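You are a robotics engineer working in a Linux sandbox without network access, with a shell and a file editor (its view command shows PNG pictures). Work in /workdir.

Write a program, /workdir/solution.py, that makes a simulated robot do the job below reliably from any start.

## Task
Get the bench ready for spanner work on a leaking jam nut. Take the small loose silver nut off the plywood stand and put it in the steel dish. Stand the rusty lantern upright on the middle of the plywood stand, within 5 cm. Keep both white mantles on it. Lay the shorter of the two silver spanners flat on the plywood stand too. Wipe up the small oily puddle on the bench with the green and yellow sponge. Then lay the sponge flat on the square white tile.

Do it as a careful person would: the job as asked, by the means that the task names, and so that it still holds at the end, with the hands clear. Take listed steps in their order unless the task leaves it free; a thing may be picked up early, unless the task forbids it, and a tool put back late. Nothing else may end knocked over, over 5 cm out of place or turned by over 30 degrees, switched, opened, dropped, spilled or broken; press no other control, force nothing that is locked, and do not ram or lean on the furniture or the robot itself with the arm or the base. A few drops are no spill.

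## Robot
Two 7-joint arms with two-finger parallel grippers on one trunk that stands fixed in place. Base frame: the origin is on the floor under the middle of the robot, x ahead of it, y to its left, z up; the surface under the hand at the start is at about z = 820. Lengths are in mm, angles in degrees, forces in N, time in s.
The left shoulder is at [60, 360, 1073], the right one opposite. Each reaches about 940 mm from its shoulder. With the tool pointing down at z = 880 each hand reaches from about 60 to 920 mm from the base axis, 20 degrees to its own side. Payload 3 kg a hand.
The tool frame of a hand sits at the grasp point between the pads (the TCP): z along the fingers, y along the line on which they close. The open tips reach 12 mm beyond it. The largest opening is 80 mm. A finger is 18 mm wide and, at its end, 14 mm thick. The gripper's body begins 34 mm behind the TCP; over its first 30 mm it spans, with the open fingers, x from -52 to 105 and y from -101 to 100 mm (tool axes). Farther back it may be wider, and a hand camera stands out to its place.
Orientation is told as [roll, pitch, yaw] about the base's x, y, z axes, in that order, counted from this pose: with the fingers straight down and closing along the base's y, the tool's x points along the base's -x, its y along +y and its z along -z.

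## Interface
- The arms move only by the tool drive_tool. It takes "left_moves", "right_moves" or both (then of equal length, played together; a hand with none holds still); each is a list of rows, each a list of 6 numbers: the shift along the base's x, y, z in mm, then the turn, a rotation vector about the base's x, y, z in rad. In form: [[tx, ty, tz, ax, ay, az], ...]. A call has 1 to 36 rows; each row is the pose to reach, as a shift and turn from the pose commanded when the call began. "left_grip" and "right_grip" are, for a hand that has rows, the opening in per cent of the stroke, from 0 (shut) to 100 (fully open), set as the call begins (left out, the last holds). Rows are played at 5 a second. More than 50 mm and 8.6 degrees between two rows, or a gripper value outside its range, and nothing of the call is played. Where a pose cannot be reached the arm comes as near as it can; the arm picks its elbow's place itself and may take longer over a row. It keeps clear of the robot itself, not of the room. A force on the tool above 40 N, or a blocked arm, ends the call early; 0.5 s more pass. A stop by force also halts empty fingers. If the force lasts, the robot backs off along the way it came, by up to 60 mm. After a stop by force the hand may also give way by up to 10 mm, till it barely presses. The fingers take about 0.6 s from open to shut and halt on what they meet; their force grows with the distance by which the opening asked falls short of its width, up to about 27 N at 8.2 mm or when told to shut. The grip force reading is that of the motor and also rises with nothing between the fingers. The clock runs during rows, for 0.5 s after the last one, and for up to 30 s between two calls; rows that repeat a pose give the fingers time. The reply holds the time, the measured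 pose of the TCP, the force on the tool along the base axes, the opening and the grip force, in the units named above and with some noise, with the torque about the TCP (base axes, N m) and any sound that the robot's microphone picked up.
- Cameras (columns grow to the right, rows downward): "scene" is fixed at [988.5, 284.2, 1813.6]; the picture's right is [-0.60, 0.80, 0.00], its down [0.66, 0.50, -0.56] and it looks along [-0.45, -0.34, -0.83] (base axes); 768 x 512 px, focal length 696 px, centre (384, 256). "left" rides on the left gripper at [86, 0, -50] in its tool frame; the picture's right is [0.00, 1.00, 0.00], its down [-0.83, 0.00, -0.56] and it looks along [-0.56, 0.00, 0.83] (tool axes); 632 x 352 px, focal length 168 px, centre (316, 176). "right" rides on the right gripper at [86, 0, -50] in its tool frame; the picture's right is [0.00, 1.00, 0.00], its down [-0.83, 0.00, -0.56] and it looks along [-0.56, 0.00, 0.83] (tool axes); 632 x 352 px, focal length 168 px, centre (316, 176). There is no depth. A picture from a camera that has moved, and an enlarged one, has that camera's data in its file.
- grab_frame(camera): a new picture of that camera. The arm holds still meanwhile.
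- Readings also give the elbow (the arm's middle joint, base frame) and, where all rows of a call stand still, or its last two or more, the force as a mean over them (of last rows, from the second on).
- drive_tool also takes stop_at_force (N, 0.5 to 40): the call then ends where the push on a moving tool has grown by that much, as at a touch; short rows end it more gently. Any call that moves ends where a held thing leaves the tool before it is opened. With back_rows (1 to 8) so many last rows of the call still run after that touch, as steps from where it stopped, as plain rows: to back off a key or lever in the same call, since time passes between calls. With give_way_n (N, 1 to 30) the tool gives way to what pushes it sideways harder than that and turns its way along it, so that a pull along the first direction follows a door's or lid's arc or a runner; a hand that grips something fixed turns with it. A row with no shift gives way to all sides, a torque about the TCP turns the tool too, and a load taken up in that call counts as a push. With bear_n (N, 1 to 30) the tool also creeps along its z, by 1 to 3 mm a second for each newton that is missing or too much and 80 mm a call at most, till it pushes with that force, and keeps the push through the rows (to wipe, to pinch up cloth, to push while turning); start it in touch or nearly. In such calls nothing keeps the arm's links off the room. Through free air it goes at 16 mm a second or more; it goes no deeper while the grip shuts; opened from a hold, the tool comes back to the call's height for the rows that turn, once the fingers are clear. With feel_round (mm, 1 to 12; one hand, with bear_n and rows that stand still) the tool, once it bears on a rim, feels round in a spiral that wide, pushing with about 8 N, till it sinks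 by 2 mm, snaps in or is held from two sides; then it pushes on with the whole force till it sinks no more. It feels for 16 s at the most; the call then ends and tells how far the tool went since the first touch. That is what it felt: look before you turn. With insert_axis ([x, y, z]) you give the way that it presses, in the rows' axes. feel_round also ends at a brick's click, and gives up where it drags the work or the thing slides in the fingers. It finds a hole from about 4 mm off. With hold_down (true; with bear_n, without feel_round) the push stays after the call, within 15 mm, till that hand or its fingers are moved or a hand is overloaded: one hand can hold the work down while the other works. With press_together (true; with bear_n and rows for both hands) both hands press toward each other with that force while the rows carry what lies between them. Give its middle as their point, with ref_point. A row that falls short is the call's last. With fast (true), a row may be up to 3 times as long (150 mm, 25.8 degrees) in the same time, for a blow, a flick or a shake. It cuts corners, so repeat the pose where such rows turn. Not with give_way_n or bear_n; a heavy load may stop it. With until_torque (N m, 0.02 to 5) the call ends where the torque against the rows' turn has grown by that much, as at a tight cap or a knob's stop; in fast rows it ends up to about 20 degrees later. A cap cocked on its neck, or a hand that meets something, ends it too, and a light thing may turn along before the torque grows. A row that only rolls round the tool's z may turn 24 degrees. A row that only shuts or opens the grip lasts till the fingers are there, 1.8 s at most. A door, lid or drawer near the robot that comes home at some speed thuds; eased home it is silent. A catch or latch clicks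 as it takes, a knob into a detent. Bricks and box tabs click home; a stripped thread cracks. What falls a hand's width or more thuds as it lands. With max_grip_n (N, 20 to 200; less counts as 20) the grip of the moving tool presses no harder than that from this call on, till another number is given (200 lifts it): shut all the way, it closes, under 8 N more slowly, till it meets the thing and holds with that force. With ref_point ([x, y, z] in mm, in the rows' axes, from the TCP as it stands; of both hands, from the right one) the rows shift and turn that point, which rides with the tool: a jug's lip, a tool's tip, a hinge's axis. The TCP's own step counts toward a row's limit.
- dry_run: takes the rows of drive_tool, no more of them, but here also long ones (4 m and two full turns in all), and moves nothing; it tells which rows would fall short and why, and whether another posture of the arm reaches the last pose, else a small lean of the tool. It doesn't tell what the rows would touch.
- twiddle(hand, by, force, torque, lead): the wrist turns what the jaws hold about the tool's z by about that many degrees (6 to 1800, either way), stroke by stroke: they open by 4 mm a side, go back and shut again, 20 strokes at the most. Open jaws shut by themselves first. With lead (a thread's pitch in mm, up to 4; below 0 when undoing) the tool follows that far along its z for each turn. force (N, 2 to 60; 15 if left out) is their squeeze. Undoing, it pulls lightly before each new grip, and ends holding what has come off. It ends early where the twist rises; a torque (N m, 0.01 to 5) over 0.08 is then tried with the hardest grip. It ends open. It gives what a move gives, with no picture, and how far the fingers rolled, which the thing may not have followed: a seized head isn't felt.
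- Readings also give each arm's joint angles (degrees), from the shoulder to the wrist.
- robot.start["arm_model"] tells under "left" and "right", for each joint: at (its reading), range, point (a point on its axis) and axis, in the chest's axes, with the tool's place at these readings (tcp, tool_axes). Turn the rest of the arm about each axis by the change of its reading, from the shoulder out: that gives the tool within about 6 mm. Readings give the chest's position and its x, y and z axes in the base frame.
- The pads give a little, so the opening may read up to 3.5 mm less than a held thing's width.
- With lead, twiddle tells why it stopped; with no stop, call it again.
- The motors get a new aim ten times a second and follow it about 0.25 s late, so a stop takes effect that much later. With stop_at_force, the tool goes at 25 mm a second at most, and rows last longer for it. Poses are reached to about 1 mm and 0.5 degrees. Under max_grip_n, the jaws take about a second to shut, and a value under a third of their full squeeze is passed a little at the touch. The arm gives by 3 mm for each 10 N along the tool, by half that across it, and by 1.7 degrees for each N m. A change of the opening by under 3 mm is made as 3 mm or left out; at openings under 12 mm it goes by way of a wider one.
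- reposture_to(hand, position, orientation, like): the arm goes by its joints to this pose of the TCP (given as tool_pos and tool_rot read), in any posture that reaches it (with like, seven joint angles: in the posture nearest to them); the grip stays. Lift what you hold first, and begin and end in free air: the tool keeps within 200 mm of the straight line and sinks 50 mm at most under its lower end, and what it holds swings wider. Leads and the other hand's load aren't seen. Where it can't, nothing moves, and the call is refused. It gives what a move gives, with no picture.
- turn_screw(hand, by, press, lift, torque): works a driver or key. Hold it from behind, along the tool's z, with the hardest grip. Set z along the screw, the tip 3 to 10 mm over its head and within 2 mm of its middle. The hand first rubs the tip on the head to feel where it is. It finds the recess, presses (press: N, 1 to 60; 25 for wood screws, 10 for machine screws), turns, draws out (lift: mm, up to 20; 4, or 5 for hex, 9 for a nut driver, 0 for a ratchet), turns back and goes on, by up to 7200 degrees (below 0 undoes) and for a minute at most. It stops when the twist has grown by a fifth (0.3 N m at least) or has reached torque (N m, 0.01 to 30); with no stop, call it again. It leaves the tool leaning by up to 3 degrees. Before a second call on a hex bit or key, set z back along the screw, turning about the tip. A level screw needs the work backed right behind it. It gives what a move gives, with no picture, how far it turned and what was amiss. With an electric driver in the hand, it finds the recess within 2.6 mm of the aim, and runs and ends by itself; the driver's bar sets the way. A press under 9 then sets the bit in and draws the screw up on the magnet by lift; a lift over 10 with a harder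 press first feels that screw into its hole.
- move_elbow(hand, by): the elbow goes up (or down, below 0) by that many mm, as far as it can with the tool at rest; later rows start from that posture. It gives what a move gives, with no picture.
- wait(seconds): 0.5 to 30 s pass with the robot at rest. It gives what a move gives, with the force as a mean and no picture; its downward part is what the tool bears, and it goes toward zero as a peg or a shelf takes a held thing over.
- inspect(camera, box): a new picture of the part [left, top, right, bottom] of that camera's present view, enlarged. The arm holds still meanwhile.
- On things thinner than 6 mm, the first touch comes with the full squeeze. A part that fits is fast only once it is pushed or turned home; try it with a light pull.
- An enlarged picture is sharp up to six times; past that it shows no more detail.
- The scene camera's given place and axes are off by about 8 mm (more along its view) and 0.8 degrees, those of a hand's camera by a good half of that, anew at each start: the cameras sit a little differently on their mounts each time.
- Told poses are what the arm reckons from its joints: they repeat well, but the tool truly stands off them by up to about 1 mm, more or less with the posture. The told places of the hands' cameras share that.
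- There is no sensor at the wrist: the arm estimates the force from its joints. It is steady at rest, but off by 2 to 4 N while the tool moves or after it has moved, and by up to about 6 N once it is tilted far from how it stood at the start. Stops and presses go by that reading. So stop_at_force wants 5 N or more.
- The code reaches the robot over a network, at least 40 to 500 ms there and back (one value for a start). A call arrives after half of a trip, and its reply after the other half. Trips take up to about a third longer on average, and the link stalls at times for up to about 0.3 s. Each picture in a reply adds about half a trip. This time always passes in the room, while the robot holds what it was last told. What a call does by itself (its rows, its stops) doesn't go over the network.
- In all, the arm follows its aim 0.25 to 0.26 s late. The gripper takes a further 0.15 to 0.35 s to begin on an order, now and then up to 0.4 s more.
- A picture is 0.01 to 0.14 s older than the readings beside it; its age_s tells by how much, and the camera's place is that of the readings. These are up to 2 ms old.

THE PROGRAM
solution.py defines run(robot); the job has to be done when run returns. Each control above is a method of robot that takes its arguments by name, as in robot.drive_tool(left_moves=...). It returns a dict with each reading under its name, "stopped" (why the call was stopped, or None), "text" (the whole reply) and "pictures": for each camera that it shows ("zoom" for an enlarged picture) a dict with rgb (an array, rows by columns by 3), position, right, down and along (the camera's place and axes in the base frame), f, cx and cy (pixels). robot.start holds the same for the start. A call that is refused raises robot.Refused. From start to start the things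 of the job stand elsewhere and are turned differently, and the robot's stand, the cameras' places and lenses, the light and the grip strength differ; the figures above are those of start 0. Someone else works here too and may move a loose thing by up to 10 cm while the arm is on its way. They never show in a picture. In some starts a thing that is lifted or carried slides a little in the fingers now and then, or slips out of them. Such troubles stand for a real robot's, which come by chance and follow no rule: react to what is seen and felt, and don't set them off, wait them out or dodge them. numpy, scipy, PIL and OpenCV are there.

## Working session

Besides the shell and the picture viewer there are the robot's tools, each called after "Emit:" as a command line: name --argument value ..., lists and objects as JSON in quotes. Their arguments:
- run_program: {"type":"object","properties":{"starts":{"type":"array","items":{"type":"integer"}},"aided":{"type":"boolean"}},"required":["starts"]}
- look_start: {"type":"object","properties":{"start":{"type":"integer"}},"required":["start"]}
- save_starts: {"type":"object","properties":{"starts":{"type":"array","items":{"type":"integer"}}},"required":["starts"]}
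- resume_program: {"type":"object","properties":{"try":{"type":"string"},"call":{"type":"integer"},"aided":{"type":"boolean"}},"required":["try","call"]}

Start 0 reads:
clock: 0.0
left_tool_pos: [534.1, 297.8, 1198.5]
left_tool_rot: [0.0, 0.0, 0.1]
left_force: [0.0, 0.0, 0.0]
left_ft_torque: [0.0, 0.0, 0.0]
left_opening: 80.0
left_grip_force: 0.1
left_joint angles: [2.1, -15.1, 4.7, 116.3, 1.2, 78.7, 6.5]
left_elbow: [57.2, 352.9, 1399.9]
right_tool_pos: [626.8, -277.0, 1182.4]
right_tool_rot: [0.0, 0.0, 0.0]
right_force: [0.0, 0.0, 0.0]
right_ft_torque: [0.0, 0.0, 0.0]
right_opening: 80.0
right_grip_force: 0.1
right_joint angles: [5.3, 1.8, 3.1, 99.9, -0.1, 78.4, 8.4]
right_elbow: [151.1, -346.9, 1386.1]
chest position: [0.1, -0.0, 1073.3]
chest axes: [[1.0, 0.0, 0.0], [0.0, 1.0, 0.0], [0.0, 0.0, 1.0]]
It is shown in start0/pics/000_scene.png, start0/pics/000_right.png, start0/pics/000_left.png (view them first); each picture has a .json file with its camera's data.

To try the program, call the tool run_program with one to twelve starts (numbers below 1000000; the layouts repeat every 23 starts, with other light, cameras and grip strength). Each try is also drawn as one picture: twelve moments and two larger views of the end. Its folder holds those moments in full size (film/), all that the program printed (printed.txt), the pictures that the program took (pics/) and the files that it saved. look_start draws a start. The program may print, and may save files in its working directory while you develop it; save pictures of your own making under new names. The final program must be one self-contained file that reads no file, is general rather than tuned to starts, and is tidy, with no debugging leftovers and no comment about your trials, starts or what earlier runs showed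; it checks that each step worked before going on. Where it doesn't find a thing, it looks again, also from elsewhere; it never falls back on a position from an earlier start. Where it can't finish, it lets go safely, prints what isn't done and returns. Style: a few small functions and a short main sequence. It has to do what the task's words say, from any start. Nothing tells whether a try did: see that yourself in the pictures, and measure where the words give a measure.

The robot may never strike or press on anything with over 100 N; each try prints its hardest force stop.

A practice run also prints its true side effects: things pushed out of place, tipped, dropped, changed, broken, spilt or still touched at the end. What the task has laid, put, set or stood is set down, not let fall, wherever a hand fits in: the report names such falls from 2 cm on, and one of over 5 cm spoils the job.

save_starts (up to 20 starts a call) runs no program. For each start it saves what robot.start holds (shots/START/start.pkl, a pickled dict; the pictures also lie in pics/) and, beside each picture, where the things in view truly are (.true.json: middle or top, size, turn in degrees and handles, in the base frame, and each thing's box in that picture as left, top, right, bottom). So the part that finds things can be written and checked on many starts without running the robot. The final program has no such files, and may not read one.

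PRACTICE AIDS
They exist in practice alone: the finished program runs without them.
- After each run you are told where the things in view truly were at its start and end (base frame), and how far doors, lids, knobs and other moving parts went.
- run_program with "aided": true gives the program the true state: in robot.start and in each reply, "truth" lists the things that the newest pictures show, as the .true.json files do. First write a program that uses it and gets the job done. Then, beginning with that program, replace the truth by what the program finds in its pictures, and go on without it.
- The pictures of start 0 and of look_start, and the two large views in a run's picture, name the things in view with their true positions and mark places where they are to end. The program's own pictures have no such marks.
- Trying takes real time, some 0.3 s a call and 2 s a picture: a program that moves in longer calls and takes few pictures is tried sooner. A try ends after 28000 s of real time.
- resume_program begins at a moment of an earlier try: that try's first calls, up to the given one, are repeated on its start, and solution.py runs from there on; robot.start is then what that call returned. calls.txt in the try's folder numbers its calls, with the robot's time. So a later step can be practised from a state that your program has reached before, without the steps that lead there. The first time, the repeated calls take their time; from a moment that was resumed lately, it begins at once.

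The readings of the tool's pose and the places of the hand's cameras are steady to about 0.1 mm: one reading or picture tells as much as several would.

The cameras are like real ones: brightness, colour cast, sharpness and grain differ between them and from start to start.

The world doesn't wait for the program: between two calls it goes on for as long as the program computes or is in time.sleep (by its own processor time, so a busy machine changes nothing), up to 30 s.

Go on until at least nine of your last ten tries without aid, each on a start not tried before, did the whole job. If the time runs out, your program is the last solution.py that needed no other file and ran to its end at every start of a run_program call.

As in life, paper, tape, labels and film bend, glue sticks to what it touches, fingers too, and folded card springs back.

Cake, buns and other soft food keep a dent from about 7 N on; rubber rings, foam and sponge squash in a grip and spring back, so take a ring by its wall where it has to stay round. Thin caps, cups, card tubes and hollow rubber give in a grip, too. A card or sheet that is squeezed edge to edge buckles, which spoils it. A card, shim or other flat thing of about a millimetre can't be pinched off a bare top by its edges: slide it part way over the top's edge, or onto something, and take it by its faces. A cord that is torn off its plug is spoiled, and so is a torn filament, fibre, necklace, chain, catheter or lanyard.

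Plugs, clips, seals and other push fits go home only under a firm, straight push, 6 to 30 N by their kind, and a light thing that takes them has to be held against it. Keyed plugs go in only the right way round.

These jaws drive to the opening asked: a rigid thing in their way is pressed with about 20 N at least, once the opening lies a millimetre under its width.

```bash
cd /workdir; ls -laR . | head -50; cat start0/pics/*.json; nproc; free -g; python3 -c "import numpy, scipy, cv2, PIL; print(numpy.__version__, scipy.__version__, cv2.__version__, PIL.__version__)"; python3 --version
```

```text
.:
total 16
drwxr-xr-x  4 agent agent 4096 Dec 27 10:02 .
drwxr-xr-x 22 root  root  4096 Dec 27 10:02 ..
drwxr-xr-x  2 agent agent 4096 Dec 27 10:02 pics
drwxr-xr-x  3 agent agent 4096 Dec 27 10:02 start0

./pics:
total 8
drwxr-xr-x 2 agent agent 4096 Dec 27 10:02 .
drwxr-xr-x 4 agent agent 4096 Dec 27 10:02 ..

./start0:
total 12
drwxr-xr-x 3 agent agent 4096 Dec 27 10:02 .
drwxr-xr-x 4 agent agent 4096 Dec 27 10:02 ..
drwxr-xr-x 2 agent agent 4096 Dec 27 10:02 pics

./start0/pics:
total 1312
drwxr-xr-x 2 agent agent   4096 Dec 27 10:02 .
drwxr-xr-x 3 agent agent   4096 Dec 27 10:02 ..
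-rw-r--r-- 1 agent agent    192 Jan  1  1970 000_left.json
-rw-r--r-- 1 agent agent 382997 Jan  1  1970 000_left.png
-rw-r--r-- 1 agent agent    193 Jan  1  1970 000_right.json
-rw-r--r-- 1 agent agent 348068 Jan  1  1970 000_right.png
-rw-r--r-- 1 agent agent    196 Jan  1  1970 000_scene.json
-rw-r--r-- 1 agent agent 585999 Jan  1  1970 000_scene.png
{"position": [448.1, 297.9, 1248.6], "right": [-0.0024, 1.0, 0.0003], "down": [0.8269, 0.0019, 0.5624], "along": [0.5624, 0.0016, -0.8269], "f": 168.1, "cx": 316.0, "cy": 176.0, "age_s": 0.03}{"position": [541.0, -277.9, 1233.3], "right": [-0.0013, 1.0, -0.0001], "down": [0.8271, 0.0011, 0.562], "along": [0.562, 0.0007, -0.8271], "f": 168.1, "cx": 316.0, "cy": 176.0, "age_s": 0.033}{"position": [988.5, 284.2, 1813.6], "right": [-0.5992, 0.8006, 0.0], "down": [0.6636, 0.4967, -0.5594], "along": [-0.4479, -0.3352, -0.8289], "f": 695.9, "cx": 384.0, "cy": 256.0, "age_s": 0.056}2
               total        used        free      shared  buff/cache   available
Mem:               3           0           3           0           0           3
Swap:              0           0           0
2.3.5 1.16.1 4.12.0 12.3.0
Python 3.13.15
```

View /workdir/start0/pics/000_scene.png

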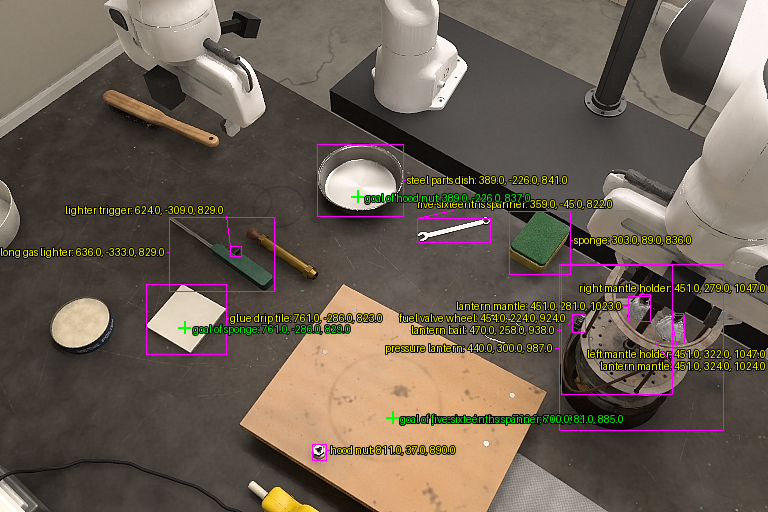

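View /workdir/start0/pics/000_right.png

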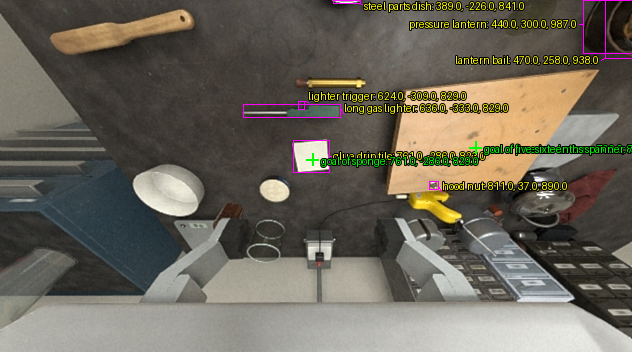

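View /workdir/start0/pics/000_left.png

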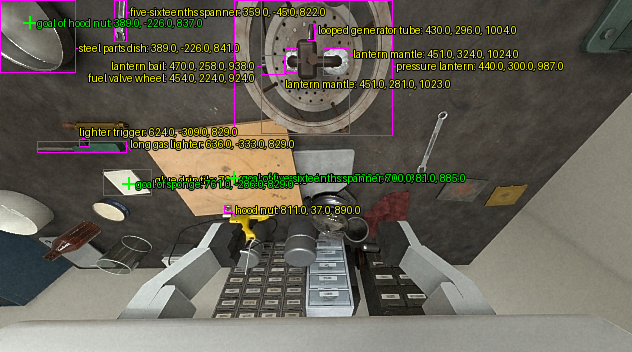

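Emit:
save_starts --starts '[0,1,2,3,4,5,6,7,8,9,10,11,12,13,14,15,16,17,18,19]'

```text
shots/0: start.pkl, pics/000_scene.true.json, pics/000_right.true.json, pics/000_left.true.json
shots/1: start.pkl, pics/000_scene.true.json, pics/000_right.true.json, pics/000_left.true.json
shots/2: start.pkl, pics/000_scene.true.json, pics/000_right.true.json, pics/000_left.true.json
shots/3: start.pkl, pics/000_scene.true.json, pics/000_right.true.json, pics/000_left.true.json
shots/4: start.pkl, pics/000_scene.true.json, pics/000_right.true.json, pics/000_left.true.json
shots/5: start.pkl, pics/000_scene.true.json, pics/000_right.true.json, pics/000_left.true.json
shots/6: start.pkl, pics/000_scene.true.json, pics/000_right.true.json, pics/000_left.true.json
shots/7: start.pkl, pics/000_scene.true.json, pics/000_right.true.json, pics/000_left.true.json
shots/8: start.pkl, pics/000_scene.true.json, pics/000_right.true.json, pics/000_left.true.json
shots/9: start.pkl, pics/000_scene.true.json, pics/000_right.true.json, pics/000_left.true.json
shots/10: start.pkl, pics/000_scene.true.json, pics/000_right.true.json, pics/000_left.true.json
shots/11: start.pkl, pics/000_scene.true.json, pics/000_right.true.json, pics/000_left.true.json
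shots/12: start.pkl, pics/000_scene.true.json, pics/000_right.true.json, pics/000_left.true.json
shots/13: start.pkl, pics/000_scene.true.json, pics/000_right.true.json, pics/000_left.true.json
shots/14: start.pkl, pics/000_scene.true.json, pics/000_right.true.json, pics/000_left.true.json
shots/15: start.pkl, pics/000_scene.true.json, pics/000_right.true.json, pics/000_left.true.json
shots/16: start.pkl, pics/000_scene.true.json, pics/000_right.true.json, pics/000_left.true.json
shots/17: start.pkl, pics/000_scene.true.json, pics/000_right.true.json, pics/000_left.true.json
shots/18: start.pkl, pics/000_scene.true.json, pics/000_right.true.json, pics/000_left.true.json
shots/19: start.pkl, pics/000_scene.true.json, pics/000_right.true.json, pics/000_left.true.json
```

Emit:
save_starts --starts '[20,21,22,23,24,25,26,27,28,29,30,31,32,33,34,35,36,37,38,39]'

```text
shots/20: start.pkl, pics/000_scene.true.json, pics/000_right.true.json, pics/000_left.true.json
shots/21: start.pkl, pics/000_scene.true.json, pics/000_right.true.json, pics/000_left.true.json
shots/22: start.pkl, pics/000_scene.true.json, pics/000_right.true.json, pics/000_left.true.json
shots/23: start.pkl, pics/000_scene.true.json, pics/000_right.true.json, pics/000_left.true.json
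shots/24: start.pkl, pics/000_scene.true.json, pics/000_right.true.json, pics/000_left.true.json
shots/25: start.pkl, pics/000_scene.true.json, pics/000_right.true.json, pics/000_left.true.json
shots/26: start.pkl, pics/000_scene.true.json, pics/000_right.true.json, pics/000_left.true.json
shots/27: start.pkl, pics/000_scene.true.json, pics/000_right.true.json, pics/000_left.true.json
shots/28: start.pkl, pics/000_scene.true.json, pics/000_right.true.json, pics/000_left.true.json
shots/29: start.pkl, pics/000_scene.true.json, pics/000_right.true.json, pics/000_left.true.json
shots/30: start.pkl, pics/000_scene.true.json, pics/000_right.true.json, pics/000_left.true.json
shots/31: start.pkl, pics/000_scene.true.json, pics/000_right.true.json, pics/000_left.true.json
shots/32: start.pkl, pics/000_scene.true.json, pics/000_right.true.json, pics/000_left.true.json
shots/33: start.pkl, pics/000_scene.true.json, pics/000_right.true.json, pics/000_left.true.json
shots/34: start.pkl, pics/000_scene.true.json, pics/000_right.true.json, pics/000_left.true.json
shots/35: start.pkl, pics/000_scene.true.json, pics/000_right.true.json, pics/000_left.true.json
shots/36: start.pkl, pics/000_scene.true.json, pics/000_right.true.json, pics/000_left.true.json
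shots/37: start.pkl, pics/000_scene.true.json, pics/000_right.true.json, pics/000_left.true.json
shots/38: start.pkl, pics/000_scene.true.json, pics/000_right.true.json, pics/000_left.true.json
shots/39: start.pkl, pics/000_scene.true.json, pics/000_right.true.json, pics/000_left.true.json
```

```bash
cd /workdir; ls shots/0 shots/0/pics; cat shots/0/pics/000_scene.true.json; echo; cat shots/0/pics/000_left.true.json; echo; python3 -c "
import pickle
s=pickle.load(open('shots/0/start.pkl','rb'))
for k,v in s.items():
    if k!='pictures': print(k, repr(v)[:3000])
print(s['pictures'].keys(), {k:(v if k!='rgb' else v.shape) for k,v in s['pictures']['scene'].items()})
"
```

```text
shots/0:
pics
start.pkl

shots/0/pics:
000_left.json
000_left.png
000_left.true.json
000_right.json
000_right.png
000_right.true.json
000_scene.json
000_scene.png
000_scene.true.json
{"time_s": 0.0, "things": [{"name": "hood nut", "centre": [811.0, 37.0, 890.0], "size": [19.0, 18.0, 10.0], "yaw": 96.0, "tilt": 0, "foot_top_z": [885.0, 895.0], "box": [312, 444, 326, 460]}, {"name": "steel parts dish", "centre": [389.0, -226.0, 841.0], "size": [150.0, 146.0, 42.0], "yaw": -173.0, "tilt": 0, "foot_top_z": [820.0, 862.0], "box": [317, 144, 403, 216]}, {"name": "pressure lantern", "centre": [440.0, 300.0, 987.0], "size": [151.0, 171.0, 334.0], "yaw": -90.0, "tilt": 0, "foot_top_z": [820.0, 1154.0], "box": [559, 264, 723, 430]}, {"name": "plywood work stand", "top": [700.0, 81.0, 885.0], "size": [310.0, 230.0], "yaw": -84.0}, {"name": "five-sixteenths spanner", "centre": [359.0, -45.0, 822.0], "size": [132.0, 17.0, 5.0], "yaw": -36.0, "tilt": 0, "foot_top_z": [820.0, 825.0], "box": [417, 218, 490, 242]}, {"name": "sponge", "centre": [303.0, 89.0, 836.0], "corners": [[348.0, 59.0, 837.0], [348.0, 119.0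, 823.0], [258.0, 119.0, 849.0], [258.0, 59.0, 849.0]], "top_z": 852.0, "box": [509, 211, 570, 274]}, {"name": "glue drip tile", "centre": [761.0, -286.0, 823.0], "size": [90.0, 90.0, 6.0], "yaw": -174.0, "tilt": 0, "foot_top_z": [820.0, 826.0], "box": [146, 284, 226, 354]}, {"name": "right mantle holder", "centre": [451.0, 279.0, 1047.0], "moves": "turns", "axis": [0.0, 0.0, -1.0], "pivot": [451.0, 279.0, 1044.0], "now": 0.0, "shut_open": [0.0, 8.0], "box": [639, 294, 650, 305]}, {"name": "left mantle holder", "centre": [451.0, 322.0, 1047.0], "moves": "turns", "axis": [0.0, 0.0, -1.0], "pivot": [451.0, 322.0, 1044.0], "now": 0.0, "shut_open": [0.0, 8.0], "box": [672, 313, 683, 323]}, {"name": "lantern mantle", "centre": [451.0, 281.0, 1023.0], "size": [26.0, 20.0, 37.0], "yaw": -90.0, "tilt": 180, "foot_top_z": [1004.0, 1042.0], "box": [628, 296, 650, 321]}, {"name": "lantern mantle", "centre": [451.0, 324.0, 1024.0], "size": [33.0, 26.0, 36.0], "yaw": -90.0, "tilt": 180, "foot_top_z": [1006.0, 1042.0], "box": [655, 315, 684, 343]}, {"name": "looped generator tube", "centre": [430.0, 296.0, 1004.0], "size": [11.0, 30.0, 100.0], "yaw": -90.0, "tilt": 0, "foot_top_z": [954.0, 1054.0]}, {"name": "lantern bail", "centre": [470.0, 258.0, 938.0], "handles": [[486.0, 231.0, 853.0]], "moves": "turns", "axis": [-0.89, -0.46, 0.0], "pivot": [450.0, 300.0, 1057.0], "now": -0.0, "shut_open": [0.0, 160.0], "box": [561, 265, 672, 394]}, {"name": "fuel valve wheel", "centre": [454.0, 224.0, 924.0], "handles": [[454.0, 221.0, 924.0]], "moves": "turns", "axis": [0.05, -1.0, 0.0], "pivot": [454.0, 226.0, 924.0], "now": 0.0, "shut_open": [0.0, 180.0], "box": [572, 314, 585, 332]}, {"name": "long gas lighter", "centre": [636.0, -333.0, 829.0], "size": [226.0, 27.0, 19.0], "yaw": -90.0, "tilt":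 0, "foot_top_z": [820.0, 839.0], "box": [169, 217, 274, 291]}, {"name": "lighter trigger", "centre": [624.0, -309.0, 829.0], "moves": "slides", "axis": [0.0, 1.0, 0.0], "now": -0.0, "shut_open": [0.0, 9.0], "box": [230, 246, 241, 256]}]}
{"time_s": 0.0, "things": [{"name": "hood nut", "centre": [811.0, 37.0, 890.0], "size": [19.0, 18.0, 10.0], "yaw": 96.0, "tilt": 0, "foot_top_z": [885.0, 895.0], "box": [224, 205, 231, 212]}, {"name": "steel parts dish", "centre": [389.0, -226.0, 841.0], "size": [150.0, 146.0, 42.0], "yaw": -173.0, "tilt": 0, "foot_top_z": [820.0, 862.0], "box": [0, 0, 75, 72]}, {"name": "pressure lantern", "centre": [440.0, 300.0, 987.0], "size": [151.0, 171.0, 334.0], "yaw": -90.0, "tilt": 0, "foot_top_z": [820.0, 1154.0], "box": [234, 0, 392, 135]}, {"name": "plywood work stand", "top": [700.0, 81.0, 885.0], "size": [310.0, 230.0], "yaw": -84.0}, {"name": "five-sixteenths spanner", "centre": [359.0, -45.0, 822.0], "size": [132.0, 17.0, 5.0], "yaw": -36.0, "tilt": 0, "foot_top_z": [820.0, 825.0], "box": [114, 0, 126, 41]}, {"name": "sponge", "centre": [303.0, 89.0, 836.0], "corners": [[348.0, 59.0, 837.0], [348.0, 119.0, 823.0], [258.0, 119.0, 849.0], [258.0, 59.0, 849.0]], "top_z": 852.0}, {"name": "glue drip tile", "centre": [761.0, -286.0, 823.0], "size": [90.0, 90.0, 6.0], "yaw": -174.0, "tilt": 0, "foot_top_z": [820.0, 826.0], "box": [103, 169, 151, 195]}, {"name": "right mantle holder", "centre": [451.0, 279.0, 1047.0], "moves": "turns", "axis": [0.0, 0.0, -1.0], "pivot": [451.0, 279.0, 1044.0], "now": 0.0, "shut_open": [0.0, 8.0]}, {"name": "left mantle holder", "centre": [451.0, 322.0, 1047.0], "moves": "turns", "axis": [0.0, 0.0, -1.0], "pivot": [451.0, 322.0, 1044.0], "now": 0.0, "shut_open": [0.0, 8.0]}, {"name": "lantern mantle", "centre":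 [451.0, 281.0, 1023.0], "size": [26.0, 20.0, 37.0], "yaw": -90.0, "tilt": 180, "foot_top_z": [1004.0, 1042.0], "box": [285, 48, 297, 72]}, {"name": "lantern mantle", "centre": [451.0, 324.0, 1024.0], "size": [33.0, 26.0, 36.0], "yaw": -90.0, "tilt": 180, "foot_top_z": [1006.0, 1042.0], "box": [323, 48, 349, 75]}, {"name": "looped generator tube", "centre": [430.0, 296.0, 1004.0], "size": [11.0, 30.0, 100.0], "yaw": -90.0, "tilt": 0, "foot_top_z": [954.0, 1054.0], "box": [307, 23, 314, 40]}, {"name": "lantern bail", "centre": [470.0, 258.0, 938.0], "handles": [[486.0, 231.0, 853.0]], "moves": "turns", "axis": [-0.89, -0.46, 0.0], "pivot": [450.0, 300.0, 1057.0], "now": -0.0, "shut_open": [0.0, 160.0], "box": [261, 0, 349, 133]}, {"name": "fuel valve wheel", "centre": [454.0, 224.0, 924.0], "handles": [[454.0, 221.0, 924.0]], "moves": "turns", "axis": [0.05, -1.0, 0.0], "pivot": [454.0, 226.0, 924.0], "now": 0.0, "shut_open": [0.0, 180.0], "box": [261, 55, 284, 74]}, {"name": "long gas lighter", "centre": [636.0, -333.0, 829.0], "size": [226.0, 27.0, 19.0], "yaw": -90.0, "tilt": 0, "foot_top_z": [820.0, 839.0], "box": [37, 141, 126, 152]}, {"name": "lighter trigger", "centre": [624.0, -309.0, 829.0], "moves": "slides", "axis": [0.0, 1.0, 0.0], "now": -0.0, "shut_open": [0.0, 9.0], "box": [79, 139, 89, 146]}]}
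stopped None
text 'clock: 0.0\nleft_tool_pos: [534.1, 297.8, 1198.5]\nleft_tool_rot: [0.0, 0.0, 0.1]\nleft_force: [0.0, 0.0, 0.0]\nleft_ft_torque: [0.0, 0.0, 0.0]\nleft_opening: 80.0\nleft_grip_force: 0.1\nleft_joint angles: [2.1, -15.1, 4.7, 116.3, 1.2, 78.7, 6.5]\nleft_elbow: [57.2, 352.9, 1399.9]\nright_tool_pos: [626.8, -277.0, 1182.4]\nright_tool_rot: [0.0, 0.0, 0.0]\nright_force: [0.0, 0.0, 0.0]\nright_ft_torque: [0.0, 0.0, 0.0]\nright_opening: 80.0\nright_grip_force: 0.1\nright_joint angles: [5.3, 1.8, 3.1, 99.9, -0.1, 78.4, 8.4]\nright_elbow: [151.1, -346.9, 1386.1]\nchest position: [0.1, -0.0, 1073.3]\nchest axes: [[1.0, 0.0, 0.0], [0.0, 1.0, 0.0], [0.0, 0.0, 1.0]]'
clock 0.0
left_tool_pos [534.1, 297.8, 1198.5]
left_tool_rot [0.0, 0.0, 0.1]
left_force [0.0, 0.0, 0.0]
left_ft_torque [0.0, 0.0, 0.0]
left_opening 80.0
left_grip_force 0.1
left_joint angles [2.1, -15.1, 4.7, 116.3, 1.2, 78.7, 6.5]
left_elbow [57.2, 352.9, 1399.9]
right_tool_pos [626.8, -277.0, 1182.4]
right_tool_rot [0.0, 0.0, 0.0]
right_force [0.0, 0.0, 0.0]
right_ft_torque [0.0, 0.0, 0.0]
right_opening 80.0
right_grip_force 0.1
right_joint angles [5.3, 1.8, 3.1, 99.9, -0.1, 78.4, 8.4]
right_elbow [151.1, -346.9, 1386.1]
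chest position [0.1, -0.0, 1073.3]
chest axes [[1.0, 0.0, 0.0], [0.0, 1.0, 0.0], [0.0, 0.0, 1.0]]
arm_model {'left': {'at': [2.15, -15.13, 4.67, 116.33, 1.23, 78.73, 6.47], 'range': [[-164.0, 164.0], [-99.0, 99.0], [-164.0, 164.0], [6.0, 174.0], [-164.0, 164.0], [-33.0, 179.0], [-209.0, 119.0]], 'point': [[60.0, 360.0, 0.0], [60.0, 360.0, 0.0], [-22.4, 363.1, 305.0], [56.6, 353.4, 326.5], [446.7, 307.7, 332.6], [446.7, 307.7, 332.6], [534.2, 297.9, 225.6]], 'axis': [[0.0, 0.0, -1.0], [0.0375, 0.9993, 0.0], [0.2609, -0.0098, -0.9653], [0.116, 0.993, 0.0213], [-0.9747, 0.1096, 0.1949], [0.1118, 0.9937, 0.0002], [-0.0006, -0.0002, 1.0]], 'slides': [False, False, False, False, False, False, False], 'tcp': [534.2, 297.9, 125.6], 'tool_axes': [[-1.0, -0.0009, -0.0006], [-0.0009, 1.0, 0.0002], [0.0006, 0.0002, -1.0]]}, 'right': {'at': [5.29, 1.77, 3.08, 99.9, -0.09, 78.35, 8.41], 'range': [[-164.0, 164.0], [-99.0, 99.0], [-164.0, 164.0], [6.0, 174.0], [-164.0, 164.0], [-33.0, 179.0], [-209.0, 119.0]], 'point': [[60.0, -360.0, 0.0], [60.0, -360.0, 0.0], [69.7, -359.1, 315.8], [151.3, -347.1, 313.3], [539.9, -290.0, 316.5], [539.9, -290.0, 316.5], [626.9, -277.1, 209.4]], 'axis': [[0.0, 0.0, 1.0], [-0.0923, 0.9957, 0.0], [0.0308, 0.0029, 0.9995], [-0.1455, 0.9894, 0.0017], [0.9689, 0.1428, -0.2022], [-0.1458, 0.9893, 0.0002], [-0.0003, 0.0001, -1.0]], 'slides': [False, False, False, False, False, False, False], 'tcp': [626.9, -277.1, 109.4], 'tool_axes': [[-1.0, 0.0004, 0.0003], [0.0004, 1.0, 0.0001], [-0.0003, 0.0001, -1.0]]}}
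dict_keys(['scene', 'right', 'left']) {'position': array([ 988.5,  284.2, 1813.6]), 'right': array([-0.5992,  0.8006,  0.    ]), 'down': array([ 0.6636,  0.4967, -0.5594]), 'along': array([-0.4479, -0.3352, -0.8289]), 'f': 695.9, 'cx': 384.0, 'cy': 256.0, 'age_s': 0.056, 'rgb': (512, 768, 3)}
```

```bash
cd /workdir; mkdir -p view; cat > mont.py <<'E'
import sys
from PIL import Image, ImageDraw
def mont(files,out,cols=2,scale=1,labels=None):
    ims=[Image.open(f).convert('RGB') if isinstance(f,str) else Image.fromarray(f) for f in files]
    ims=[i.resize((int(i.width*scale),int(i.height*scale)),Image.LANCZOS) for i in ims]
    w=max(i.width for i in ims);h=max(i.height for i in ims)
    rows=(len(ims)+cols-1)//cols
    M=Image.new('RGB',(w*cols,h*rows))
    for k,i in enumerate(ims):
        ImageDraw.Draw(i).text((4,4),str(labels[k] if labels else (files[k][-40:] if isinstance(files[k],str) else k)),fill=(255,255,0))
        M.paste(i,((k%cols)*w,(k//cols)*h))
    M.save(out)
if __name__=='__main__':
    mont(sys.argv[4:],sys.argv[1],int(sys.argv[2]),float(sys.argv[3]))
E
for g in 0 1 2 3; do f=""; for k in 0 1 2 3 4 5; do f="$f shots/$((g*6+k))/pics/000_scene.png"; done; python3 mont.py view/sc$g.png 2 1 $f; done
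```

```text
(no output)
```

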